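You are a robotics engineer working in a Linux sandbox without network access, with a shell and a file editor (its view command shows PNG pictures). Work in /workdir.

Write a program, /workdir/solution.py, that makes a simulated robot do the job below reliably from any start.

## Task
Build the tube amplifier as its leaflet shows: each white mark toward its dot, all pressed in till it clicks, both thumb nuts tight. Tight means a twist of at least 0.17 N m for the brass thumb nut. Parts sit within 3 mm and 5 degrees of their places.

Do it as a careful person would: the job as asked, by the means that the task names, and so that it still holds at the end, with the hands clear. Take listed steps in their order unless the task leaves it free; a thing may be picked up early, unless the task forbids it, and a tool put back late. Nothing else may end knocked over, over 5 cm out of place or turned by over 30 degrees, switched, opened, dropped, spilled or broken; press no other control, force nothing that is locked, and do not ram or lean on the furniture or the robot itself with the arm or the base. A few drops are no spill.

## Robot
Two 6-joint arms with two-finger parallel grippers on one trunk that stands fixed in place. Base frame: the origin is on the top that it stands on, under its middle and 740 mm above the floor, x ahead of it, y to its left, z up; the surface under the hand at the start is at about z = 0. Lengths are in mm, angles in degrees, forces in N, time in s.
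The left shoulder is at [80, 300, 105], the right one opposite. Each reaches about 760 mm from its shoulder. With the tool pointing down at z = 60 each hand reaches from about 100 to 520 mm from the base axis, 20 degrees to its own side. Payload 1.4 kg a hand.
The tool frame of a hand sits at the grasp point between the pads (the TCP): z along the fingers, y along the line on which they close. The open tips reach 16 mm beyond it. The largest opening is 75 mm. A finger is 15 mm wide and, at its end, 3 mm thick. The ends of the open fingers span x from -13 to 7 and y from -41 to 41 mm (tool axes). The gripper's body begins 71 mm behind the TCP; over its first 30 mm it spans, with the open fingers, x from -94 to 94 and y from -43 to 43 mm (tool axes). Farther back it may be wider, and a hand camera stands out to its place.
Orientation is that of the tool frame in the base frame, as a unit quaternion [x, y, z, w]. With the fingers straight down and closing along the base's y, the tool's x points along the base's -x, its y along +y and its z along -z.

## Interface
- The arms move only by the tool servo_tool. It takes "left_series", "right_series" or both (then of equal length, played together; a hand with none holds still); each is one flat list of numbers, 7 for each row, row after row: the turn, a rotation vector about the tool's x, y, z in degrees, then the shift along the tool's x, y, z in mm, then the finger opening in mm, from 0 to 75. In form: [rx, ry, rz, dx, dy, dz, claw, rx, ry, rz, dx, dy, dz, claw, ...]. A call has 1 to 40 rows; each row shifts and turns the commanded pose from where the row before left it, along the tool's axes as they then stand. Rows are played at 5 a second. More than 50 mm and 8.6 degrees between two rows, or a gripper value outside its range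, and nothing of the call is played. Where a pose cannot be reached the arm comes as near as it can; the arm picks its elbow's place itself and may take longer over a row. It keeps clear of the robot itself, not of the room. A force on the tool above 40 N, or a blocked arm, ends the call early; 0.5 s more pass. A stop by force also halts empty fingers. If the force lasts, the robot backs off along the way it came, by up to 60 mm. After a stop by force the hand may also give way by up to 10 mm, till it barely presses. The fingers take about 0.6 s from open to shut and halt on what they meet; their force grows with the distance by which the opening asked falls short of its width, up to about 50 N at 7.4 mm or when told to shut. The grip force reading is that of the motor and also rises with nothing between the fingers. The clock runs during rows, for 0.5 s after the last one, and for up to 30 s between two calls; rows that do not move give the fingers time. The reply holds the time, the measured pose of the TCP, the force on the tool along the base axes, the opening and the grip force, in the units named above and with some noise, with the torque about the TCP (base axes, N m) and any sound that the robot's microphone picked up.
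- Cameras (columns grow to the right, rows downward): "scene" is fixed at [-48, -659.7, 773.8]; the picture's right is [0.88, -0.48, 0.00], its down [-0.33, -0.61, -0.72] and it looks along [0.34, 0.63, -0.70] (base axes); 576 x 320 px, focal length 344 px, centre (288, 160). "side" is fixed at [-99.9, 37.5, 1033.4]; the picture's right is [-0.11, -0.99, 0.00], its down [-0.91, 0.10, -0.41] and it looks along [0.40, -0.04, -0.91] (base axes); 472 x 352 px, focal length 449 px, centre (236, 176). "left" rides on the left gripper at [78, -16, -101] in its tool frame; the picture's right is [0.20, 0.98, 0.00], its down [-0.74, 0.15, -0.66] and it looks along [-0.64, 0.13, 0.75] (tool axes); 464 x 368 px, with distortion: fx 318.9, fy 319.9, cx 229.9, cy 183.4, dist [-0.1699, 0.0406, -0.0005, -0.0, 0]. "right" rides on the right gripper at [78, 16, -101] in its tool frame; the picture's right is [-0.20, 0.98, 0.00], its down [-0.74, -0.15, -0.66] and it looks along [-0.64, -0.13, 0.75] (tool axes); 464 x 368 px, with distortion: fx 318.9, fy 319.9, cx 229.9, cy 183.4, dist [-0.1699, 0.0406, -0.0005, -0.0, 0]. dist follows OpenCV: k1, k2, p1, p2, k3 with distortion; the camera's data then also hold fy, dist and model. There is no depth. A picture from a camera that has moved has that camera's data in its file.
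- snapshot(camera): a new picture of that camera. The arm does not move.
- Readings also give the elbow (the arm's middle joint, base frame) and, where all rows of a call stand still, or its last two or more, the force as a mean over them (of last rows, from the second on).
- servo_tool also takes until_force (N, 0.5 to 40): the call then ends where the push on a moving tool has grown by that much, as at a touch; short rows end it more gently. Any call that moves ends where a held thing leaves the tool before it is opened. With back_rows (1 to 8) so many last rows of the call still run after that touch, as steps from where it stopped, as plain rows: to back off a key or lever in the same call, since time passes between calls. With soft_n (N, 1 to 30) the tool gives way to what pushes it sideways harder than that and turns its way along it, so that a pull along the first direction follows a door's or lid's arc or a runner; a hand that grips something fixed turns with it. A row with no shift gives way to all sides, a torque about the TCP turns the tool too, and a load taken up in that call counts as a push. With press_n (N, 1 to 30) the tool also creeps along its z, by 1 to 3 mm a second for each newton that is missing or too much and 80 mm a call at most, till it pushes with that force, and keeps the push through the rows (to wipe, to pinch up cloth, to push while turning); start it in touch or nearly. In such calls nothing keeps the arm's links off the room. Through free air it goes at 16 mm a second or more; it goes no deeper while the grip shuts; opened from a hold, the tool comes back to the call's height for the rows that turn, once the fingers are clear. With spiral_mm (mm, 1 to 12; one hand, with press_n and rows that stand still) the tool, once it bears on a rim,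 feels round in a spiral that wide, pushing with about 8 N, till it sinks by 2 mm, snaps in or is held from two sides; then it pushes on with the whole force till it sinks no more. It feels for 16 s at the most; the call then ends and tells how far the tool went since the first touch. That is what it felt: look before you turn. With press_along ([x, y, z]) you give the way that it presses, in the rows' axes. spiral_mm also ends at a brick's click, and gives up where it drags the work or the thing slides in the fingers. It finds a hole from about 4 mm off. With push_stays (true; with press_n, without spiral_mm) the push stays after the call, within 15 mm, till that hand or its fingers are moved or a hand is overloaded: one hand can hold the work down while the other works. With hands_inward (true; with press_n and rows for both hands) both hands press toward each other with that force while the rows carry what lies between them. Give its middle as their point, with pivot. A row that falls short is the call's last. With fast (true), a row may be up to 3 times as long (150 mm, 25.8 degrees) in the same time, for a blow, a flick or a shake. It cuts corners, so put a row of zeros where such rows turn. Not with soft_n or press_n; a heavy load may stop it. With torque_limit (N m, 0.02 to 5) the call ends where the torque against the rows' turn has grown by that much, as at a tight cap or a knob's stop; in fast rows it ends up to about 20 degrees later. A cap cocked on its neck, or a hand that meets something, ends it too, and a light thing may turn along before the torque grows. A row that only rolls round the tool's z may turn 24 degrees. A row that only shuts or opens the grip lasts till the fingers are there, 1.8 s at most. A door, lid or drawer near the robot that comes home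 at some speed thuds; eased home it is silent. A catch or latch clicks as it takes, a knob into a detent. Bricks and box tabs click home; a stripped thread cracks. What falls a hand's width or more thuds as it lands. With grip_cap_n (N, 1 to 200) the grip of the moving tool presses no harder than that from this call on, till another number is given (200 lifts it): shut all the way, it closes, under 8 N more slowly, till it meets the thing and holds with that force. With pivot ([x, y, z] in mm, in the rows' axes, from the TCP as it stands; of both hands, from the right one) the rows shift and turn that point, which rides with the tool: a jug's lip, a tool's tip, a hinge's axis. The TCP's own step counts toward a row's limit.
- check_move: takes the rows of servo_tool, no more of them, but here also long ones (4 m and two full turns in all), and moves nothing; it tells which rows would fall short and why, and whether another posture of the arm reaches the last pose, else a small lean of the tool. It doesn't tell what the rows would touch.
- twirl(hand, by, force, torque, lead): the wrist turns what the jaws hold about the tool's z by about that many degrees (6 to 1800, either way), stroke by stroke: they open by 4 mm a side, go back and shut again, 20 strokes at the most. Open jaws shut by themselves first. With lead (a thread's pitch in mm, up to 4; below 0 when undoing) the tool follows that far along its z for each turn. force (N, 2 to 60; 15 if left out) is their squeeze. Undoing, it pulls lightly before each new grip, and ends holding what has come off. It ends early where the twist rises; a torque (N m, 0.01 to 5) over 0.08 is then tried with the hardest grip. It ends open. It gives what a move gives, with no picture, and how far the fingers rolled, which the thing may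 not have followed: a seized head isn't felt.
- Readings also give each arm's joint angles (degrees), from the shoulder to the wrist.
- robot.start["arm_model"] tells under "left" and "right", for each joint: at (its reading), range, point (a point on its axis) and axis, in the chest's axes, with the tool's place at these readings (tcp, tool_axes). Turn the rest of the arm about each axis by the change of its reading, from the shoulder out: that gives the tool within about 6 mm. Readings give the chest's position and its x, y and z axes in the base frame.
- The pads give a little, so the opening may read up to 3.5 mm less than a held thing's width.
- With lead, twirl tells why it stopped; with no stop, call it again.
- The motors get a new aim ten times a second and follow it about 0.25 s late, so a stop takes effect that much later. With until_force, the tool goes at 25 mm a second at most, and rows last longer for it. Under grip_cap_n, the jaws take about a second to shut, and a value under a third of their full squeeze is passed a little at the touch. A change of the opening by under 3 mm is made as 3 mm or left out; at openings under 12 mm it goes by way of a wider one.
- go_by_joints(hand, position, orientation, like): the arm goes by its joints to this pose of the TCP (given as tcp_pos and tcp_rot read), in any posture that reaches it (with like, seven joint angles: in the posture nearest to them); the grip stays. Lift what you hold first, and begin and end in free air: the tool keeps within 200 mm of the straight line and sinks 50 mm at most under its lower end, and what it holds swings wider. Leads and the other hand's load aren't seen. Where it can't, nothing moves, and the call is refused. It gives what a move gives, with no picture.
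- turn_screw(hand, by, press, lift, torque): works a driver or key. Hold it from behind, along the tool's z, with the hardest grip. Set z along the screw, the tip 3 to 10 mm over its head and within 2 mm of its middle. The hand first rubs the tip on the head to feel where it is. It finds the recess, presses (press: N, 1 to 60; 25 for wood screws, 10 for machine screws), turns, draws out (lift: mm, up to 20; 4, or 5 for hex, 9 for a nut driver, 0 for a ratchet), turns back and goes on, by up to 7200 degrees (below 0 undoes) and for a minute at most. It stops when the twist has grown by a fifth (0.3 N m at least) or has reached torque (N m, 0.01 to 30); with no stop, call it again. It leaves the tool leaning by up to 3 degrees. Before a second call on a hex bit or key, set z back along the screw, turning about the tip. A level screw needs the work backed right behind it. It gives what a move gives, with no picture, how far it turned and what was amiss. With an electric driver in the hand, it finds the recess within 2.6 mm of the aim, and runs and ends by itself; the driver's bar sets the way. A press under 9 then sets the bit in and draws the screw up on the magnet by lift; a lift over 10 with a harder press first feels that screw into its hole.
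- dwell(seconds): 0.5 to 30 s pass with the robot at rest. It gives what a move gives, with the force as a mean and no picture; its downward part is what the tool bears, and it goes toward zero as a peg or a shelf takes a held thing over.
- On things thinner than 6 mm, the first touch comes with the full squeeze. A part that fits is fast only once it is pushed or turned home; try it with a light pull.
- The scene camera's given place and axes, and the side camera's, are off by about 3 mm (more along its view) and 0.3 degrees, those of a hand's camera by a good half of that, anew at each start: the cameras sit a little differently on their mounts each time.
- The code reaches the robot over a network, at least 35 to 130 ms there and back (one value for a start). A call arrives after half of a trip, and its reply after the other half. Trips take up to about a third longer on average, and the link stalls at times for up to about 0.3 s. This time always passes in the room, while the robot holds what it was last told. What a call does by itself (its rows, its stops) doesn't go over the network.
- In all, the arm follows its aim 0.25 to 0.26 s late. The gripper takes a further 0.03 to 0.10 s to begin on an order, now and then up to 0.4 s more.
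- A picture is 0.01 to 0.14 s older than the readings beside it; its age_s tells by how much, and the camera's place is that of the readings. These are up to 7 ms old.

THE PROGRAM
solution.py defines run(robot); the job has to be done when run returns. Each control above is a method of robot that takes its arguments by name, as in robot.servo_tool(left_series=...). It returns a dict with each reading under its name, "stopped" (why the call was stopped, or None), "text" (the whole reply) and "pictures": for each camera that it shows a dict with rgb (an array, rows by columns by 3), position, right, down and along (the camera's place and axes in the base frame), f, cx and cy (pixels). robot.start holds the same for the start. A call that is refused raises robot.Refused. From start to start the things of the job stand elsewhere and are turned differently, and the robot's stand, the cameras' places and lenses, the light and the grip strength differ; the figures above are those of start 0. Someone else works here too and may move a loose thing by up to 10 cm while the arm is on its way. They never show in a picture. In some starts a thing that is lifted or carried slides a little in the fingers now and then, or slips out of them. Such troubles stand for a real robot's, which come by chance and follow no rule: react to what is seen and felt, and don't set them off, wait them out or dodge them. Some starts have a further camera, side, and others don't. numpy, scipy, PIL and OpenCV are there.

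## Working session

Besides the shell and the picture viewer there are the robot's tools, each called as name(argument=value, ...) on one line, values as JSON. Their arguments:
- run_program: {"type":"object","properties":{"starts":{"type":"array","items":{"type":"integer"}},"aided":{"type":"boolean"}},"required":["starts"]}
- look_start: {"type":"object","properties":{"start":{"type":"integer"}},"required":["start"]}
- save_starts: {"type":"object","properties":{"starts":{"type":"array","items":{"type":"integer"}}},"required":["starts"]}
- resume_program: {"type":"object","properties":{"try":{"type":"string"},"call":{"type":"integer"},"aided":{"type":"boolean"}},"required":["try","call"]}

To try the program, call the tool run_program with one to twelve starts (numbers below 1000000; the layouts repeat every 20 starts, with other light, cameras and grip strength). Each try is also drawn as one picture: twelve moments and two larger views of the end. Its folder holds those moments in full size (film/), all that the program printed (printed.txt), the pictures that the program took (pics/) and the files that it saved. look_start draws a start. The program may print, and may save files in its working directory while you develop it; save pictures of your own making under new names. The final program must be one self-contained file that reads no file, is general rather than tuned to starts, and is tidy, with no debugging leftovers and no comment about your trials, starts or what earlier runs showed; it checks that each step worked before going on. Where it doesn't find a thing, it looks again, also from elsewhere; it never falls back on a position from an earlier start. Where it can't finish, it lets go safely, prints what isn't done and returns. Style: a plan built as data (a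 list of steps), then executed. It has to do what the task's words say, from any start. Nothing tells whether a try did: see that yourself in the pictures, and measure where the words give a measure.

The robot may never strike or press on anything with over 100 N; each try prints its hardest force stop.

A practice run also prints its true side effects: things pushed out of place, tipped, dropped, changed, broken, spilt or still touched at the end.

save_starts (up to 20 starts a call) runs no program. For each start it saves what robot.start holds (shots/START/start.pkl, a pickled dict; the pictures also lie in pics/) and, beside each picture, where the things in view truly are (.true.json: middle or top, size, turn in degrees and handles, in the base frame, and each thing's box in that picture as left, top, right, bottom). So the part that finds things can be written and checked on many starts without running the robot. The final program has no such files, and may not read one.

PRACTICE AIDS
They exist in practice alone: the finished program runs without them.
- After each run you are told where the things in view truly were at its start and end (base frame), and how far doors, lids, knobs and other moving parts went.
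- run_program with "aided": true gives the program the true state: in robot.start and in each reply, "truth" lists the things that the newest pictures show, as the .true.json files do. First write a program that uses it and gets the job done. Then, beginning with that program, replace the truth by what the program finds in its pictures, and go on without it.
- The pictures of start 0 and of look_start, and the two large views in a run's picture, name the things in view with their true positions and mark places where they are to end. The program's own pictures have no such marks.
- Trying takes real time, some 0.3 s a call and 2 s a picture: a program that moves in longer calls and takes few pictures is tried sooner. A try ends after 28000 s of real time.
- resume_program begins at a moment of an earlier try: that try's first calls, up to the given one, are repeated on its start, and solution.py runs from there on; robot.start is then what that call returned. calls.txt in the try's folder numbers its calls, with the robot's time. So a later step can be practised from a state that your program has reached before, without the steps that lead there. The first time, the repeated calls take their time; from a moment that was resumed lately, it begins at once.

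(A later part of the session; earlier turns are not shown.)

View /workdir/runs/056_start309/film.png

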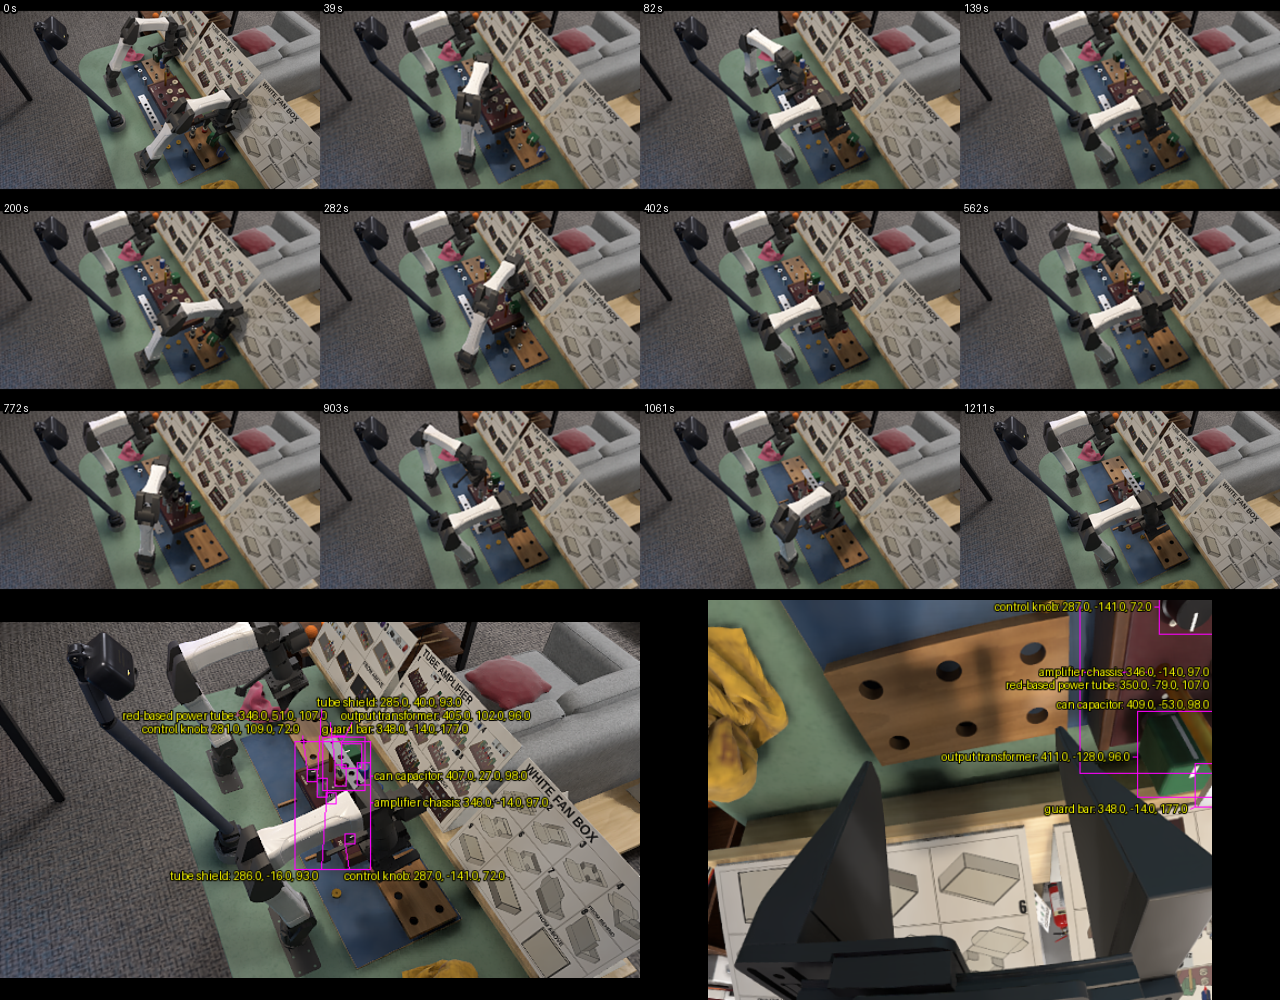

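```bash
cd /workdir; ls; cat runs/056_start309/printed.txt | tail -40; echo ------; cat runs/056_start304/printed.txt | tail -70
```

```text
__pycache__
a.png
build.sh
dev
mont.py
p
pics
runs
shots
solution.py
src
start0
up.py
v
fit the right thumb nut: stopped in row 5 (right hand): the held thing left the tool; the commanded pose is now the measured one
fit the right thumb nut: there is no way to hold the fallen thumb nut
fit the right thumb nut: there is no way to hold the fallen thumb nut
fit the right thumb nut: there is no way to hold the fallen thumb nut
fit the right thumb nut: there is no way to hold the fallen thumb nut
fit the right thumb nut: there is no way to hold the fallen thumb nut
fit the right thumb nut: there is no way to hold the fallen thumb nut
fit the right thumb nut: there is no way to hold the fallen thumb nut
fit the right thumb nut: there is no way to hold the fallen thumb nut
fit the right thumb nut: there is no way to hold the fallen thumb nut
fit the right thumb nut: there is no way to hold the fallen thumb nut
fit the right thumb nut: there is no way to hold the fallen thumb nut
not done: fit the right thumb nut
not done: fit the left thumb nut
------
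fit the right capacitor: stopped in row 8 (right hand): the held thing left the tool; the commanded pose is now the measured one
fit the right capacitor: the hand does not get to the capacitor
fit the right capacitor: the hand does not get to the capacitor
fit the right capacitor: the hand does not get to the capacitor
fit the right capacitor: the hand does not get to the capacitor
fit the right capacitor: the hand does not get to the capacitor
fit the right capacitor: the hand does not get to the capacitor
fit the right capacitor: the hand does not get to the capacitor
fit the right capacitor: a rectifier tube is not where it was
fit the right capacitor: stopped in row 20 (right hand): the held thing left the tool; the commanded pose is now the measured one
fit the right capacitor: a shield is not where it was
fit the rectifier tube: a small tube is not where it was
fit the rectifier tube: a small tube is not where it was
fit the rectifier tube: a small tube is not where it was
fit the rectifier tube: a small tube is not where it was
fit the right small tube: the small tube is not where it was
fit the right small tube: the small tube is not where it was
fit the right small tube: the small tube is not where it was
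fit the right small tube: the small tube is not where it was
fit the middle small tube: there is no way to hold the small tube
fit the middle small tube: there is no way to hold the small tube
fit the middle small tube: the small tube is not where it was
fit the middle small tube: there is no way to hold the small tube
fit the middle small tube: there is no way to hold the small tube
fit the middle small tube: there is no way to hold the small tube
fit the middle small tube: there is no way to hold the small tube
fit the middle small tube: there is no way to hold the small tube
fit the middle small tube: there is no way to hold the small tube
fit the middle small tube: there is no way to hold the small tube
fit the middle small tube: there is no way to hold the small tube
fit the middle small tube: there is no way to hold the small tube
not done: fit the middle small tube
not done: fit the right shield
not done: fit the middle shield
not done: fit the left shield
not done: fit the right knob
not done: fit the left knob
not done: fit the guard bar
not done: fit the right thumb nut
not done: fit the left thumb nut
```

```bash
cd /workdir; cat src/h_hands.py
```

```text
# ---------------------------------------------------------------- taking and fitting parts

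# The point between the pads through which a held part's axis runs, and the finger tips' low edge.
PAD, TIP = np.array([1.0, 0.0, 8.0]), np.array([7.0, 0.0, 16.0])
# Shifts (toward the rear, to the left) and turns with which a part that does not go in is tried.
TRIES = [(0, 0, 0), (0, 0, 0), (1.5, 0, 0), (-1.5, 0, 0), (0, 1.3, 2), (0, -1.3, -2), (3, 0, 2),
         (-3, 0, -2), (1.8, 1.5, -3), (-1.8, -1.5, 3), (1.8, -1.5, 0), (-1.8, 1.5, 0)]
# The forces in N with which a part is pressed till it clicks.
FORCES = (14, 18, 22, 26, 30, 34, 38)
# Places in the chassis' frame where a part may be set down for a new grasp.
STAGES = [(-150, 0, 0), (-150, 45, 0), (-150, -45, 0), (-230, 50, 0), (-230, -50, 0),
          *((x, y, 0) for x in (-90, -150) for y in (230, -230, 300, -300))]


@dataclass(frozen=True)
class Slot:
    """Where a part belongs, in the chassis' frame."""
    kind: Kind
    place: tuple
    seat: float                     # the height of the part when it is home
    rim: float                      # how much higher it stands when it is caught on the rim
    over: float = 0.0               # how much higher still it has to come in
    mate: int = None                # the rank to try first, if only one part of the kind clicks

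    def __str__(self):
        side = "left " if self.place[1] > 0 else "right " if self.place[1] < 0 else "middle "
        return side * (KIT[self.kind] > 1) + self.kind.name


@dataclass
class Way:
    """How a part is to be carried: the hand's pose in the part's frame, and where the part ends."""
    cost: float
    arm: Arm = None
    part: Part = None
    grasp: np.ndarray = None
    goal: np.ndarray = None
    spin: float = 0.0               # by how much a squat part is taken to be turned


def grasp_of(kind, yaw, lean):
    """A hand's pose in the frame of the part that it holds."""
    return tool_pose(UP * kind.grip, yaw, lean) @ frame(-PAD)


def squared_up(kind, hold):
    """A part's pose in the hand once the pads have centred it."""
    axis = hold[:3, 2] * [1, 0, 1]
    rotation = turn(np.degrees(np.cross(hold[:3, 2], axis / np.linalg.norm(axis)))) @ hold[:3, :3]
    if kind.square:
        rotation = rotation @ turn(UP * ((bearing(rotation[1]) + 45) % 90 - 45))
    middle = carry(hold, UP * kind.grip) * [1, 0, 1]
    return frame(middle - rotation[:, 2] * kind.grip, rotation)


def fit_held(view, kind, hold, pillars=()):
    """A held part as the picture has it, near the pose that it had in the hand."""
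    pose, across = view.tool @ hold, view.tool[:3, 1]
    axes = np.array([np.cross(across, pose[:3, 2]), across, pose[:3, 2]])
    swing = np.radians(np.cross(np.eye(3), pose[:3, 2] * kind.grip)).T
    spread = np.array([1.2, 2.0, 1.2, 0.5, 1.2, 1.0 if kind.square else 3.0])
    whiten = np.block([[axes, axes @ swing], [np.zeros((3, 3)), axes]]) / spread[:, None]
    depth = np.r_[unit(pose[:3, 3] - view.eye), 0, 0, 0] / (0.025 * kind.height)
    return fit_part(view, kind.lifted, pose, np.vstack([whiten, depth]), pillars)


def slid_holds(view, kind, hold, count=5):
    """The likeliest poses in the hand of a part that has slid and swung between the pads."""
    shape = kind.lifted.body(carry(inverse(view.tool @ hold), view.eye), 4.0)
    slides = grid((-15, 15), (0, 0), (-15, 24), spacing=1.0)
    middle, found = frame(carry(hold, UP * kind.grip)), []
    unlikely = 0.02 * np.abs(slides @ hold[:3, :2]).sum(1) + 0.002 * np.abs(slides @ hold[:3, 2])
    for swing in range(-30, 31, 3):
        swung = nudged(middle, np.array([0, 0, 0, 0, swing, 0])) @ inverse(middle) @ hold
        ends = (carry(swung, shape[:, :3] + step * shape[:, 3:]) for step in (0, 0.5))
        points, onward = (carry(view.tool, end + slides[:, None]) for end in ends)
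        doubts = unlikely + 0.003 * abs(swing)
        scores = matches(view, points, onward) - doubts
        best = scores.argmax()
        found.append((scores[best], shifted(swung, slides[best]), doubts[best]))
    return [entry[1:] for entry in sorted(found, key=lambda entry: -entry[0])[:count]]


class Hands(Bench):
    """Takes parts and sets them down."""

    def __init__(self, robot, slots):
        super().__init__(robot)
        self.slots = slots
        # The grasp that was last attempted, and the poses at which a hand has had trouble.
        self.attempted, self.shunned = np.eye(4), []

    def part_in(self, slot):
        return next((part for part in self.beneath(self.on_chassis(*slot.place))
                     if part.kind is slot.kind and part.fitted), None)

    def parts_for(self, slot):
        """The loose parts that may go into a slot, from the most promising one on."""
        parts = self.loose(slot.kind)
        if self.lacking(slot.kind):
            raise Trouble("a %s is not to be found" % slot.kind.name)
        if slot.mate is not None:
            return [min(parts, key=lambda part: (
                slot in part.misfits, part.rank != slot.mate, part.rank is not None))]
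        rank = sum(other.kind is slot.kind and other.place[1] < slot.place[1]
                   and not self.part_in(other) for other in self.slots)
        return sorted(parts, key=lambda part: abs(parts.index(part) - rank))

    def awkwardness(self, arm, pose, opening, rise, blocks):
        """How awkward it is for a hand to be at this pose, and to come and go from above."""
        x, y, _ = self.from_chassis(pose[:3, 3])
        if (y * arm.side < (-90 if x > -110 else -160) or not arm.chain.reaches(pose, 4.0)
                or not arm.chain.reaches(shifted(pose, UP * rise))):
            return np.inf
        room = room_for(arm, pose, hand_points(arm, opening), blocks)
        shun = sum(np.exp(-np.sum((gap(pose, other) / np.repeat([50, 15], 3)) ** 2))
                   for other in self.shunned)
        return np.inf if room < 3 else 0.25 * max(0.0, 12.0 - room) ** 2 + 4 * shun

    def strain(self, arm, pose, point):
        """How far the wrist is wound by pressing down at a point."""
        joints = arm.chain.joints_for(pose)
        wound = arm.chain.wound(joints, point - pose[:3, 3], -35.0 * UP)
        return np.linalg.norm(wound[3:]) if arm.chain.margin(joints + wound) > 1 else np.inf

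    def askew(self, pose):
        return wrap(yaw_of(pose) - yaw_of(self.chassis))

    def choose_grasp(self, arm, part, home, rise, least_lean=6):
        """The easiest way for an arm to bring a part to a pose, coming in from rise above it."""
        kind, blocks = part.kind, self.things(part, *self.beneath(home)) + self.racks()
        spin = 0.0 if kind.marked else -self.askew(part.pose)
        start, best = upright(part.place, yaw_of(part.pose) + spin), Way(np.inf)
        yaws = np.arange(-180, 180, 90 if kind.square else 10)
        for lean in range(least_lean, 46, 4):
            takes, gives = np.full((2, len(yaws)), np.inf)
            for (costs, pose, up), (i, yaw) in itertools.product(
                    ((takes, start, 35), (gives, home, rise)), enumerate(yaws)):
                hand = pose @ grasp_of(kind, yaw, lean)
                aside = abs(self.askew(hand))
                if aside < 99 and (costs is takes or np.isfinite(takes).any()):
                    costs[i] = (((aside / 40) ** 2 + bool(kind.stripe) * (aside / 30) ** 4) / 2
                                + self.awkwardness(arm, hand, kind.width + 16, up, blocks))
                if costs is gives and np.isfinite(costs[i]):
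                    costs[i] += self.strain(arm, hand, home[:3, 3])
            for (i, take), (j, give) in itertools.product(enumerate(takes), enumerate(gives)):
                if (i == j or not kind.marked) and take + give < best.cost:
                    best = Way(take + give, arm, part, grasp_of(kind, yaws[i] + spin, lean),
                               home @ upright((0, 0, 0), yaws[j] - yaws[i] - spin))
        return best

    def best_way(self, part, *goal):
        ways = (self.choose_grasp(arm, part, *goal) for arm in self.arms.values())
        return min(ways, key=lambda way: way.cost)

    def stages(self, part):
        """The free poses at which a part can be stood, with its mark turned more to the front."""
        kind, others = part.kind, self.things(part)
        places = [other.place for other in self.layout if other.kind is kind and kind.racked]
        places += list(self.ground(carry(self.chassis, STAGES)) + UP * kind.spigot)
        places = [place for place in places
                  if beside(place[None], others)[0].min() > kind.radius + 8]
        return [upright(place, yaw_of(self.chassis) + share * self.askew(part.pose))
                for share in ((0, 0.5) if kind.marked else (0,)) for place in places]

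    def restage(self, part, *goal):
        """Moves a part to a place from which a hand can bring it to its goal.

        Close to the foot of an arm, it takes a hand that leans back.
        """
        for least_lean, stage in itertools.product((6, -30), self.stages(part)):
            way, pose = self.best_way(part, stage, 30, least_lean), part.pose
            if way.arm:
                part.pose = way.goal
                onward, part.pose = self.best_way(part, *goal), pose
                if onward.arm:
                    self.pick(way)
                    self.set_down(way.arm, way.goal)
                    return
        self.miss(part)
        raise Trouble("there is no way to hold the %s" % part.kind.name)

    def open_poses(self, part, tilt):
        """Poses at a tilt, on the mat or on the table between the arms, for which there is room."""
        kind, blocks, poses = part.kind, self.things(part) + self.racks(), []
        mat = grid((-180, 60), (-390, 390), (0, 0), spacing=30)
        table = grid((-250, -220), (-150, 150), (0, 0), spacing=30)
        places = carry(self.chassis, np.vstack([mat, table]))
        for place, heading in itertools.product(self.ground(places), range(0, 360, 30)):
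            pose = toppled(kind, place, heading, tilt)
            hull = carry(pose, kind.hull())
            levels = self.ground(hull)[:, 2]
            if levels.max() == levels.min() <= MAT_Z and beside(hull, blocks)[0].min() > 8:
                rise = kind.resting(tilt) if tilt else kind.height / 2 + kind.spigot
                poses.append(shifted(pose, UP * rise))
        return poses

    def handy(self, part, pose):
        """Whether a hand could take a part that stood at a pose's place."""
        kind, blocks = part.kind, self.things(part)
        hand = upright(pose[:3, 3], yaw_of(self.chassis)) @ grasp_of(kind, 0, 14)
        return any(self.awkwardness(arm, hand, kind.width + 16, 35, blocks) < 10
                   for arm in self.arms.values())

    def cramp(self, arm, pose, kind, blocks):
        """How awkward a pose is for a hand that comes close to the ground."""
        if not -39 < lean_of(pose) < 69 or abs(self.askew(pose)) > 140:
            return np.inf
        opening = kind.width + 16
        points = hand_points(arm, opening)
        sag = 0.05 * np.linalg.norm((points - TIP)[:, [0, 2]], axis=1, keepdims=True)
        if clearance(carry(pose, points) - UP * sag, self.supports()) < 1:
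            return np.inf
        cost = self.awkwardness(arm, pose, opening, 35, blocks)
        if np.isfinite(cost):
            cost += np.sum(((arm.chain.solve(pose) - arm.chain.home) / 50) ** 2)
            cost += 10 * (not arm.chain.reaches(pose, 10.0))
        return cost

    def fallen_grasps(self, part, pose, leans):
        """The ways to take a part from where it would lie, with the hand at these leans."""
        kind, blocks, ways = part.kind, self.things(part), []
        alongs = (-3, -7, -10) if kind.solids else (0, 12, -12)
        for arm, side, lean, along in itertools.product(self.arms.values(), (1, -1), leans, alongs):
            grasp = grasp_of(kind, 90 - 90 * side, lean + side * tilt_of(pose))
            grasp = frame((min(0.0, kind.girth - 12.5), 0, along)) @ grasp
            cost = self.cramp(arm, pose @ grasp, kind, blocks) + abs(along) / 2
            ways.append(Way(cost, arm, part, grasp))
        return [way for way in ways if np.isfinite(way.cost)]

    def beds(self, part, tilt):
        """The open poses at a tilt from which a hand can take a part on, with the costs of that."""
        poses = self.open_poses(part, tilt)
        if tilt < 45:
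            return [(0, pose) for pose in poses if self.handy(part, pose)]
        return [(way.cost, pose) for pose in poses for way in self.fallen_grasps(part, pose, [-34])
                if lean_of(way.grasp) > 0]

    def easiest(self, ways, goals):
        """The easiest of the ways, carried on to one of the goals, which come with their costs."""
        best = Way(np.inf)
        for way in sorted(ways, key=lambda way: way.cost):
            blocks = self.things(way.part)
            for cost, goal in goals:
                cost += way.cost
                if cost < best.cost:
                    cost += self.cramp(way.arm, goal @ way.grasp, way.part.kind, blocks)
                    best = replace(way, cost=cost, goal=goal) if cost < best.cost else best
        return best

    def way_up(self, part):
        """The way to stand a fallen part up; or else to lay it so that there is one.

        A squat part is let go of before it has quite come round, and tips the rest of the way.
        Where it can't be held square, it is pinched askew and laid in the open.
        """
        kind, leans = part.kind, range(-38, 47, 4)
        square = self.fallen_grasps(part, part.pose, leans)
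        askew = [replace(way, spin=spin) for spin in range(30, 180, 30) if kind.solids
                 for way in self.fallen_grasps(part, part.spun(spin), leans)]
        if part.overturned:
            choices = [(square + askew, kind.falls[0] + 15), (square + askew, 180)]
        else:
            choices = [(square, 25 * bool(kind.solids)), (square, kind.falls[0]),
                       (askew, tilt_of(part.pose))]
        found = (self.easiest(ways, self.beds(part, tilt)) for ways, tilt in choices if ways)
        return next((way for way in found if way.arm), None)

    def make_room(self, fallen):
        """The way to take a loose part that stands close to a fallen one elsewhere."""
        def distance(pose):
            return np.linalg.norm(pose[:2, 3] - fallen.middle[:2])

        near = [part for part in self.standing() if distance(part.pose) < 90
                and not (part.fitted or part.lying or part.kind is BAR)]
        for part in sorted(near, key=lambda part: distance(part.pose)):
            ways = (self.best_way(part, stage, 30)
                    for stage in self.stages(part) if distance(stage) > 130)
            way = next((way for way in ways if way.arm), None)
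            if way is not None:
                return way
        raise Trouble("there is no way to hold the fallen %s" % fallen.kind.name)
< truncated lines 283-327 >
...r part in ready:
                way = self.best_way(part, *goal)
                if way.arm:
                    self.pick(way)
                    return way
            self.restage(parts[0], *goal)
        raise Trouble("no %s can be made ready" % slot.kind.name)

    def sight_part(self, view, part, reach):
        """Brings a loose part's pose up to date, if it shows within reach of its place."""
        pillars = self.pillars(part)
        if part.lying:
            seen = fit_fallen(view, part.kind, part.pose, pillars, 0.7)
            say('  seen', view.n, round(seen.merit, 2))
            if seen.merit > 0.4:
                middle = view.at_height(view.pixels(seen.middle), part.middle[2])
                heading = (part if part.overturned else seen).heading
                part.pose = toppled(part.kind, middle, heading, tilt_of(part.pose))
            return seen.merit > 0.4
        found = (search(view, part.kind, part.place, reach, pillars, 4)
                 or search(view, part.kind.plain, part.place, min(6, reach), pillars, 4))
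        for seen in found[:1]:
            spin = 0.0 if seen.turned else yaw_of(part.pose) - yaw_of(seen.pose)
            part.pose = upright(seen.place, yaw_of(seen.pose) + spin)
            part.turned |= seen.turned
            say('  seen', view.n, round(seen.merit, 2))
        return bool(found)

    def check_neighbours(self, view, part):
        """Makes sure that the loose parts that show round this one are where they were."""
        for other in self.standing(part):
            pillars = self.pillars(other)
            if (not other.fitted and not other.lying and other.kind is not BAR
                    and np.linalg.norm(other.place - part.place) < 130
                    and share_in_view(view, other, pillars) >= 0.8
                    and not search(view, other.kind.plain, other.place, 6, pillars, 4)):
                self.miss(other)
                raise Trouble("a %s is not where it was" % other.kind.name)

    def pick(self, way):
        """Takes a part and lifts it clear."""
        arm, part = way.arm, way.part
        kind, planned = part.kind, part.pose
        levels = [planned[2, 3]] if part.lying else kind.levels
        lowest = min(levels, key=lambda level: abs(level - planned[2, 3])) - 2.0

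        def over(rise):
            pose = shifted(part.spun(way.spin), UP * (rise + max(0.0, lowest - part.place[2])))
            return pose @ way.grasp @ frame((0, -arm.middle, 0))

        say(kind.name, arm.name, round(way.cost, 1), 'yaw', round(yaw_of(part.pose @ way.grasp)), round(yaw_of(way.goal @ way.grasp)), 'lean', round(lean_of(way.grasp)), part.place)
        self.give_room(arm)
        arm.claw, high = min(arm.OPEN, kind.width + 24), over(part.overhang + 25)
        places = [high[:3, 3] - turn(UP * yaw_of(high))[:, 0] * back for back in (30, 15, 0)]
        before = within_reach(arm, places, yaw_of(high), lean_of(high), (5.0, 2.5))
        self.attempted = over(0)
        self.travel(arm, over(35) if before is None else before)
        for rise, reach in ((20, 15), (0, 6)):
            view = arm.look()
            if not self.sight_part(view, part, reach):
                self.miss(part)
                raise Trouble("the %s is not where it was" % kind.name)
            if rise:
                self.check_neighbours(view, part)
            if abs(gap(planned, part.pose)[5]) > 15:
                raise Trouble("the %s is not turned as it was taken to be" % kind.name)
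            arm.move(over(rise), step=10, rest=1)
        arm.settle(over(0), 1.2, 3)
        say('  at', gap(planned, part.pose), gap(over(0), arm.pose))
        if np.linalg.norm(gap(arm.pose, over(0))[:3]) > 5:
            raise Trouble("the hand does not get to the %s" % kind.name)
        arm.fingers(0, 4)
        if not part.fills(arm.opening):
            raise Trouble("the fingers missed the %s" % kind.name)
        hold = squared_up(kind, inverse(arm.pose) @ part.spun(way.spin))
        arm.part = part
        arm.hold = arm.taken = shifted(hold, [0, arm.middle, 0])
        arm.nudge(UP * (kind.depth + 21), step=6)
        self.sight_held(arm, arm.look())
        arm.middle += 0.6 * (carry(arm.hold, UP * kind.grip)[1] - arm.middle)
        shortfall = part.place[2] + kind.depth + 8 - (arm.pose @ arm.hold)[2, 3]
        if shortfall > 0:
            arm.nudge(UP * shortfall, step=6)
        save_state(self, 'picked')

    def sight_held(self, arm, view):
        """Brings the pose of the part in the hand up to date."""
        part = arm.part
        kind = part.kind.fallen if part.kind.marked and not part.turned else part.model
        if not part.fills(arm.opening):
            raise Trouble("the %s is lost" % kind.name)
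        if part.tumbled:
            return
        seen = fit_held(view, kind, arm.taken)
        if seen.merit < 0.7:
            needed = seen.merit + 0.15
            for hold, doubt in slid_holds(view, kind, arm.taken):
                other = fit_held(view, kind, hold)
                if other.merit - doubt > needed:
                    seen, needed = other, other.merit - doubt
                    say('  SLID', gap(arm.taken, inverse(view.tool) @ other.pose))
                    arm.taken = inverse(view.tool) @ other.pose
        say('  held', view.n, round(seen.merit, 2), gap(arm.taken, inverse(view.tool) @ seen.pose))
        if seen.merit > 0.5:
            arm.hold = inverse(view.tool) @ seen.pose

    def lower(self, arm, home, weight=1.0, rim=np.inf):
        """Lets the held part down in small steps, keeping it over its home, till it bears.

        Well above the rim, a lag is more likely the joints' friction. The hand's aim is left
        by weight below where the hand ends.
        """
        asked = rise = gap(home, arm.pose @ arm.hold)[2]
        while rise - asked < (4.0 if rise < rim + 3 else 8.0) and asked > -1.0:
            miss = gap(arm.pose, shifted(home, UP * rise) @ inverse(arm.hold))
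            arm.nudge(0.6 * miss - [0, 0, 2.5, 0, 0, 0], step=2.0)
            asked, rise = asked - 2.5, gap(home, arm.pose @ arm.hold)[2]
            say('  down', round(asked, 1), gap(home, arm.pose @ arm.hold), arm.read('contact_force'))
        arm.nudge(UP * max(0.0, rise - asked - weight))
        return rise

    def let_go(self, arm, pose):
        """Leaves the held part at a pose and draws back."""
        part = arm.part
        arm.fingers(part.kind.width + 14, 3)
        part.pose, arm.part, arm.hold = pose, None, None
        self.draw_back(arm, part.overhang + 20)

    def set_down(self, arm, pose):
        """Puts the held part down on a free place, or in a hole of its rack."""
        def hand_at(rise):
            return shifted(pose, UP * rise) @ inverse(arm.hold)

        part, depth = arm.part, arm.part.kind.depth
        self.travel(arm, hand_at(depth + 20))
        self.sight_held(arm, arm.look())
        for x, y, _ in TRIES[1:]:
            arm.move(shifted(hand_at(depth + 6), (x, y, 0)), step=6)
            arm.settle(shifted(hand_at(depth + 6), (x, y, 0)), 1.2, 3)
            down = self.lower(arm, shifted(pose, (x, y, -5)), rim=5.0) < 10
            if down or not depth or tilt_of(pose) > 20:
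                return self.let_go(arm, pose)
        self.let_go(arm, pose)
        self.miss(part)
        raise Trouble("the %s has not come down in its place" % part.kind.name)


class Fitter(Hands):
    """Fits the parts that are plugged or pushed on."""

    def sight_chassis(self, view):
        """How the chassis appears displaced in this view; None where it does not show."""
        covered = [socket for socket in SOCKETS + COLLARS if self.beneath(self.on_chassis(*socket))]
        arm = self.arms[view.hand]
        held = [Part(arm.part.kind, view.tool @ arm.hold).pillar] if arm.part else []
        fit = track_chassis(view, self.chassis, 1.0, self.pillars() + held, covered)
        say('  chassis', view.n, fit and (fit.count, round(fit.support, 2), gap(self.chassis, fit.pose)))
        return fit and fit.pose @ inverse(self.chassis)

    def confirm_chassis(self, arm):
        """How the chassis appears displaced when it is seen from the front."""
        places = [self.on_chassis(-95, 30 * arm.side, z)[:3, 3] for z in (130, 150, 170)]
        poses = (within_reach(arm, [place], yaw_of(self.chassis), 10) for place in places)
        self.travel(arm, next((pose for pose in poses if pose is not None and clearance(
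            carry(pose, hand_and_load(arm)), self.blocks()) > 10), None))
        seen = self.sight_chassis(arm.look())
        say('NOTE confirmed chassis', seen is not None)
        if seen is None:
            self.doubted = True
            raise Trouble("the chassis is not where it was")
        return seen

    def insert(self, arm, slot, home):
        """Steers the held part into its slot, till it rests there. Tells where its home is."""
        def hand_at(rise):
            return shifted(target, UP * rise) @ inverse(arm.hold)

        def approach():
            high = hand_at(start + 22)
            self.travel(arm, high if arm.chain.reaches(high) else hand_at(start + 10))

        seen, target, start = None, home, slot.rim + slot.over
        approach()
        others = self.things(*self.beneath(home))
        for x, y, yaw in TRIES:
            for rise, within in ((start + 7, 2.5), (start + 4, 1.0)):
                view = arm.look()
                self.sight_held(arm, view)
                now = self.sight_chassis(view)
                if now is None and seen is None:
                    now = self.confirm_chassis(arm)
                    approach()
                seen = seen if now is None else now
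                target = nudged(seen @ home, np.array([x, y, 0, 0, 0, yaw]))
                points = carry(hand_at(0), hand_points(arm, slot.kind.width))
                if not arm.chain.reaches(hand_at(0), 0.5) or clearance(points, others) < -1:
                    raise Trouble("the %s does not sit right in the fingers" % slot.kind.name)
                arm.settle(hand_at(rise), within)
            self.lower(arm, target, rim=slot.rim)
            if self.press(arm, target, (6, 10)) < 8 or self.link.heard("snap"):
                return target
            start = slot.rim
            arm.move(hand_at(start + 6), step=5)
        raise Trouble("the %s does not go in" % slot)

    def press(self, arm, home, forces):
        """Presses straight down, ever harder till a click. Tells how far above home the part is."""
        rest, lever = arm.aim, home[:3, 3] - arm.pose[:3, 3]
        last, sunk, rise = 0, 0.0, gap(home, arm.pose @ arm.hold)[2]

        def push(pushes, pause=0):
            arm.play([arm.chain.loaded(rest, lever, -UP * newtons) for newtons in pushes], pause)

        for force in forces:
            if self.link.heard("snap") or rise < -9:
                break
            try:
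                push(np.arange((last if sunk < 5 else 0) + 2, force + 1, 2), 1)
            except Stopped as stop:
                say('  STOP', stop)
                return gap(home, arm.pose @ arm.hold)[2]
            sunk = rise - gap(home, arm.pose @ arm.hold)[2]
            rest, last, rise = shifted(rest, -UP * sunk), force, rise - sunk
            say('  press', force, gap(home, arm.pose @ arm.hold), arm.read('contact_force'), self.link.sounds)
        rest = shifted(rest, UP * 0.08 * last)
        push(np.linspace(last, 0, 5)[1:])
        return rise

    def sight_seat(self, arm, part):
        """How far above its home a fitted part shows; None where it does not."""
        view = arm.look()
        seen = self.sight_chassis(view)
        home = part.pose if seen is None else seen @ part.pose
        fits = (fit_part(view, part.kind, shifted(home, UP * rise), [1, 1, 2, 1, 1, 3],
                         self.pillars(part)) for rise in (0, 4, 8, 12))
        best = max(fits, key=lambda fit: fit.merit)
        say('  home', view.n, round(best.merit, 2), gap(home, best.pose))
        return gap(home, best.pose)[2] if best.merit > 0.5 else None

    def push_home(self, arm, part, forces):
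        """Presses on a fitted part's top with the finger tips, where no grip can slide."""
        top, opening = carry(part.pose, UP * part.kind.height), round(0.4 * part.kind.width)
        others, choices = self.things(part, *self.beneath(part.pose)), []
        for yaw, lean in itertools.product(range(-60, 61, 15), range(6, 46, 6)):
            pose = tool_pose(top, yaw_of(self.chassis) + yaw, lean)
            pose = pose @ frame(-TIP - (0, arm.middle, 0))
            cost = self.awkwardness(arm, pose, opening, 30, others) + (yaw / 40) ** 2
            if np.isfinite(cost):
                choices.append((cost + self.strain(arm, pose, top), len(choices), pose))
        if not choices:
            raise Trouble("no hand gets on top of the %s" % part.kind.name)
        pose = min(choices)[2]
        self.travel(arm, shifted(pose, UP * 30))
        seen = self.sight_chassis(arm.look())
        home, arm.hold = part.pose if seen is None else seen @ part.pose, inverse(pose) @ part.pose
        arm.fingers(opening)
        arm.settle(shifted(home, UP * 18) @ inverse(arm.hold))
        self.lower(arm, home)
        self.press(arm, home, forces)
        arm.hold = None
        self.draw_back(arm, 25)
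        arm.fingers(part.kind.width + 14)

    def plug_in(self, slot):
        """Presses a part into a slot; one that does not click comes off if another one may."""
        clear = slot.rim + slot.over + 12
        way = self.fetch(slot, clear)
        arm, part = way.arm, way.part
        swappable = (slot.mate is not None and slot not in part.misfits
                     and len(self.loose(slot.kind)) > 1)
        self.link.sounds.clear()
        self.press(arm, self.insert(arm, slot, way.goal), FORCES[:5] if swappable else FORCES)
        say('RESULT', slot, self.link.sounds, part.rank)
        if swappable and not self.link.heard("snap"):
            part.misfits += (slot,)
            arm.nudge(UP * (clear + 8), step=5)
            raise Trouble("this %s does not click there" % slot.kind.name)
        part.fitted = True
        self.let_go(arm, way.goal)

    def fit(self, slot):
        """Brings a part into its slot, and sees to it that it is all the way home."""
        if not self.part_in(slot):
            self.plug_in(slot)
        part = self.part_in(slot)
        arm = min(self.arms.values(), key=lambda arm: np.linalg.norm(arm.pose[:3, 3] - part.place))
        for _ in range(2):
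            if not self.link.heard("snap"):
                say('NOTE push home', slot)
                self.push_home(arm, part, (6, 10, *FORCES))
        if not self.link.heard("snap"):
            rise = self.sight_seat(arm, part)
            if rise is None or rise > 2.2:
                raise Trouble("the %s is not home" % slot)
            print("the %s is down in its seat, but no click was heard" % slot)
```

```bash
cd /workdir; sed -n 281,330p src/h_hands.py; cat src/j_nuts.py src/z_run.py
```

```text
                return way
        raise Trouble("there is no way to hold the fallen %s" % fallen.kind.name)

    def stand_up(self, part):
        """Takes a close look at a fallen part, and stands it up or lays it ready for that."""
        seen = self.look_closely(part)
        if seen is None:
            self.miss(part)
            raise Trouble("the fallen %s is not where it was" % part.kind.name)
        if not seen.lying:
            part.pose = seen.pose
            return
        kind, tilt = part.kind, tilt_of(seen.pose)
        fall = min(kind.falls if kind.solids else [90], key=lambda fall: abs(fall - tilt))
        flat = self.ground(seen.middle[None])[0] + UP * kind.resting(fall)
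        rests = abs(tilt - fall) < 8 + 6 * bool(kind.solids) and seen.middle[2] < flat[2] + 5
        part.pose = toppled(kind, flat, seen.heading, fall) if rests else seen.pose
        way = self.way_up(part) or self.make_room(part)
        self.pick(way)
        self.set_down(way.arm, way.goal)
        if way.part is part and tilt_of(way.goal) < 45:
            foot = self.ground(way.goal[None, :3, 3])[0]
            part.pose = upright(foot + UP * part.kind.spigot, yaw_of(way.goal))

    def find_mark(self, part):
        """Looks round a part for its mark; one that does not show is taken to be at its back."""
        for aside in (0, 60, -60):
            for view in self.looks(self.arm_at(part.place), [part.middle], aside):
                if self.sight_part(view, part, 15) and part.turned:
                    return
        part.pose = upright(part.place, yaw_of(self.chassis) + 180)

    def fetch(self, slot, rise, least_lean=6):
        """Takes a part for a slot, after standing it up, turning or moving it if need be."""
        goal = (self.on_chassis(*slot.place, slot.seat), rise, least_lean)
        for _ in range(10):
            fallen = [part for part in self.standing()
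                      if part.lying and (part.kind is slot.kind or part.middle[2] > DECK_Z)]
            if fallen:
                self.stand_up(fallen[0])
                continue
            parts = self.parts_for(slot)
            if slot.kind.marked and not parts[0].turned:
                self.find_mark(parts[0])
            ready = [part for part in parts
                     if not slot.kind.marked or part.turned and abs(self.askew(part.pose)) < 40]
            for part in ready:
                way = self.best_way(part, *goal)
                if way.arm:
                    self.pick(way)
# ---------------------------------------------------------------- the thumb nuts

# The twists in N m at which a stroke ends, and to which a nut is then wound: 0.17 and a margin.
SNUG, TIGHT = 0.26, 0.31


def sweep(arm, hand):
    """The longest run of yaws, clockwise, for which an arm reaches the pose hand(yaw)."""
    runs = itertools.groupby(range(150, -151, -5), lambda yaw: arm.chain.reaches(hand(yaw), 3.0))
    return max((list(run) for reached, run in runs if reached), key=len, default=[])


def stroke_of(arm, hand):
    """The yaws of a stroke that is long enough to turn a nut with."""
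    yaws = sweep(arm, hand)
    if len(yaws) < 8:
        raise Trouble("the %s hand has no room to turn the nut" % arm.name)
    return yaws


def turning_lean(arm, nut):
    """The least lean with which a hand can swing well round a nut at this pose."""
    def room(lean):
        return min(21, len(sweep(arm, lambda yaw: nut @ grasp_of(NUT, yaw, lean))))

    return max(range(28, 45, 4), key=room)


def swing(arm, hand, yaws, **options):
    """Swings the hand round the nut, keeping what its aim is off the first pose."""
    off = gap(arm.as_read(hand(yaws[0])), arm.aim)
    steps = np.linspace(yaws[0], yaws[-1], int(abs(yaws[0] - yaws[-1]) / 8.2) + 2)
    arm.play([nudged(arm.as_read(hand(yaw)), off) for yaw in steps[1:]], **options)


def wind(arm, hand, yaws, twist):
    """Turns the gripped nut slowly till it resists with this twist. Tells whether it did."""
    twists = [0.0]
    for yaw in np.arange(yaws[0], yaws[-1], -2.5):
        swing(arm, hand, [yaw, yaw - 2.5], rest=3)
        twists.append(arm.read("wrist_torque")[2])
        if np.mean(twists[-2:]) >= twist or len(twists) > 24 and max(twists) < 0.6 * twist:
            break
    say('  wound', round(twist, 2), np.array(twists) * 100)
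    return np.mean(twists[-2:]) >= twist


class Builder(Guard):
    """Screws the thumb nuts on, and gets out of trouble.

    The wrist can't stand over a post, so it swings round it.
    """

    def start_nut(self, arm, slot):
        """Sets the held nut on its stud and turns it, till a light pull finds it caught."""
        def hand(yaw, rise):
            spin = yaw - yaw_of(inverse(arm.hold))
            return post @ upright((x, y, BAR.height + rise), spin) @ inverse(arm.hold)

        post, x, y = self.on_chassis(*slot.place, POST_Z), 0, 0
        self.travel(arm, hand(stroke_of(arm, lambda yaw: hand(yaw, 16))[3], 25))
        for x, y, _ in TRIES:
            for rise in (16, 10):
                view = arm.look()
                self.sight_held(arm, view)
                end = sight_end(arm, view, post, [3, 3, 1, 0.3, 0.3, 0.5],
                                [Part(NUT, view.tool @ arm.hold).pillar])
                post = post if end is None else upright(end[:3, 3], yaw_of(post))
                yaws = stroke_of(arm, lambda yaw: hand(yaw, 16))
                arm.move(hand(yaws[0], rise), step=6)
                arm.settle(hand(yaws[0], rise), 1.0, 3)
            self.lower(arm, hand(yaws[0], 0) @ arm.hold, 5.0)
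            swing(arm, lambda yaw: hand(yaw, 6), yaws)
            if not arm.gives():
                arm.nudge(UP * -9, step=4)
                return
            arm.move(hand(yaws[-1], 16), step=4)
            swing(arm, lambda yaw: hand(yaw, 16), yaws[::-1])
        raise Trouble("the %s does not catch" % slot)

    def tighten(self, arm, nut, slot):
        """Turns a nut that has caught, stroke by stroke, till it is down and tight."""
        def hand(yaw):
            grasp = grasp_of(NUT, yaw, lean) @ frame((0, -arm.middle, 0))
            return upright(nut.place, yaw_of(self.chassis)) @ grasp

        lean = turning_lean(arm, upright(nut.place, yaw_of(self.chassis)))
        yaws, frictions, snug = stroke_of(arm, hand), [0.05], False
        if np.linalg.norm(gap(arm.pose, hand(yaws[0]))[:3]) > 22:
            arm.claw = NUT.width + 16
            self.travel(arm, shifted(hand(yaws[len(yaws) // 2]), UP * 22))
            self.sight_part(arm.look(), nut, 8)
        for count in range(int(4000 / (yaws[0] - yaws[-1])) + 10):
            arm.fingers(NUT.width + 16, 2)
            now = yaw_of(arm.pose) - yaw_of(self.chassis)
            back = np.linspace(now, yaws[0], int(abs(now - yaws[0]) / 7.5) + 2)
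            arm.move(*map(hand, back), swing=8.3, rest=1)
            if count % 3 == 0 or snug:
                self.sight_part(arm.look(), nut, 5)
                say('  nut', count, gap(self.on_chassis(*slot.place, slot.seat), nut.pose)[:3], nut_truth(nut.place))
            arm.settle(hand(yaws[0]), 2.0, 2)
            arm.fingers(0, 3)
            if abs(arm.opening - NUT.width) > 3:
                if not self.sight_part(arm.look(), nut, 8):
                    self.miss(nut)
                raise Trouble("the fingers missed the %s" % slot)
            if snug:
                if wind(arm, hand, yaws, TIGHT + max(0.0, np.median(frictions))):
                    return
                snug = False
                continue
            try:
                swing(arm, hand, yaws, torque_limit=SNUG)
                frictions.append(arm.read("wrist_torque")[2])
            except Stopped:
                snug = True
                say('  stop', count, yaws[0] - yaw_of(arm.pose) + yaw_of(self.chassis))
        raise Trouble("the %s does not get tight" % slot)

    def fit_nut(self, slot):
        """Screws a nut on, and looks whether it has come down on the bar."""
        home = self.on_chassis(*slot.place, slot.seat)
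        arm = self.arm_at(home[:3, 3])
        if not self.part_in(slot):
            nut = self.fetch(slot, 20, turning_lean(arm, shifted(home, UP * 16))).part
            self.start_nut(arm, slot)
            nut.pose, nut.fitted = upright((arm.pose @ arm.hold)[:3, 3]), True
            arm.part = arm.hold = None
            save_state(self, 'caught')
        nut = self.part_in(slot)
        self.tighten(arm, nut, slot)
        arm.fingers(NUT.width + 16, 2)
        self.draw_back(arm, 25)
        view, post = arm.look(), self.on_chassis(*slot.place, POST_Z)
        self.sight_part(view, nut, 5)
        end = sight_end(arm, view, post, [3, 3, 1, 0.3, 0.3, 0.5], [nut.pillar])
        say('RESULT', slot, gap(home, nut.pose)[:3], gap(post if end is None else end, nut.pose)[:3] - UP * 5, nut_truth(nut.place))
        if gap(post if end is None else end, nut.pose)[2] > BAR.height + 3.5:
            raise Trouble("the %s has not come down on the bar" % slot)

    def release(self, arm):
        """Puts a held part back where it was; one that has gone into a slot stays there."""
        part, pose = arm.part, arm.pose @ arm.hold
        for slot in self.slots:
            home = self.on_chassis(*slot.place, slot.seat)
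            miss = gap(home, pose)
            depth = slot.rim + slot.over + 10 - miss[2]
            if slot.kind is not part.kind or np.linalg.norm(miss[:2]) > 6 or depth < 0:
                continue
            if part.kind is NUT and miss[2] < slot.rim + 2 and not arm.gives():
                arm.nudge(UP * -9, step=4)
                home = arm.pose @ arm.hold
            elif part.kind is NUT or miss[2] > slot.rim - 4:
                self.draw_back(arm, depth)
                break
            part.fitted = True
            return self.let_go(arm, home)
        return self.set_down(arm, part.pose)

    def recover(self):
        """Empties the hands and takes them up into free air."""
        self.shunned += [self.attempted] + [arm.pose for arm in self.arms.values()]
        for arm in self.arms.values():
            part = arm.part
            if part and not part.fills(arm.opening):
                pose, arm.part, arm.hold = arm.pose @ arm.hold, None, None
                if part in self.standing() and not part.fitted:
                    part.pose = pose
                    self.miss(part)
        for arm in self.arms.values():
            if not arm.part and clearance(carry(arm.pose, hand_and_load(arm)), self.blocks()) < 15:
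                arm.fingers(max(arm.opening + 12, arm.claw))
                self.draw_back(arm, 35)
        holding = [arm for arm in self.arms.values() if arm.part]
        if holding and holding[0].part.kind is BAR and holding[0].part.fitted:
            self.leave_bar(holding)
        elif holding and holding[0].part.kind is BAR:
            self.put_bar_back(holding[0].part, holding)
        elif holding:
            self.release(holding[0])

    def look_again(self):
        """Brings up to date what has turned out not to be where it was."""
        if self.doubted:
            self.follow_chassis()
            self.doubted = False
        self.gather()

    def withdraw(self):
        for arm in self.arms.values():
            self.park(arm)


# ---------------------------------------------------------------- the plan

@dataclass(frozen=True)
class Step:
    name: str
    action: Callable
    slot: Slot = None

    def take(self, builder):
        self.action(builder, *([self.slot] if self.slot else []))


def fitting(action, *slot, **more):
    slot = Slot(*slot, **more)
    return Step("fit the %s" % slot, action, slot)


# Getting ready, the leaflet's steps in their order, and clearing the hands.
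PLAN = [
    Step("calibrate the arms", Builder.calibrate),
    Step("find the parts", Builder.survey),
    *(fitting(Builder.fit, TRANSFORMER, SOCKETS[i], SOCKET_Z, 14.4) for i in (0, 3)),
    *(fitting(Builder.fit, CAPACITOR, SOCKETS[i], SOCKET_Z, 14.4) for i in (2, 1)),
    fitting(Builder.fit, POWER_TUBE, SOCKETS[4], SOCKET_Z, 14.4),
    fitting(Builder.fit, RECTIFIER, SOCKETS[5], SOCKET_Z, 14.4),
    fitting(Builder.fit, POWER_TUBE, SOCKETS[6], SOCKET_Z, 14.4),
    *(fitting(Builder.fit, SMALL_TUBE, COLLARS[i], 0.0, 12.1, over=5) for i in (2, 0, 1)),
    *(fitting(Builder.fit, SHIELD, COLLARS[i], FLANGE_Z, 12.1, over=36, mate=mate)
      for i, mate in ((2, 1), (1, 0), (0, 2))),
    *(fitting(Builder.fit, KNOB, SHAFTS[i], 1.0, 14.3) for i in (1, 0)),
    fitting(Builder.fit_bar, BAR, (0, 0), POST_Z, STUD_Z - POST_Z),
    *(fitting(Builder.fit_nut, NUT, POSTS[i], POST_Z + BAR.height, 7.0) for i in (1, 0)),
    Step("take the hands clear", Builder.withdraw),
]
ATTEMPTS = 12


def attempt(builder, step, troubled=False):
    """Takes a step, and again after trouble or a fit that broke down. Tells whether it worked."""
    for _ in range(ATTEMPTS):
        try:
            if troubled:
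                builder.recover()
            if troubled and step.slot:
                builder.look_again()
            save_state(builder, step.name)
            step.take(builder)
            return True
        except (Trouble, np.linalg.LinAlgError) as trouble:
            print("%s: %s" % (step.name, trouble))
            say('TROUBLE', step.name, trouble); on_trouble(builder)
            troubled = True
    return False


def run(robot):
    builder = Builder(robot, [step.slot for step in PLAN if step.slot])
    steps = list(PLAN)
    steps = steps[resumed(builder):]  # dev
    while steps and attempt(builder, steps[0]):
        steps.pop(0)
    if steps and attempt(builder, steps[-1], troubled=True):
        steps.pop()
    for step in steps:
        print("not done:", step.name)
```

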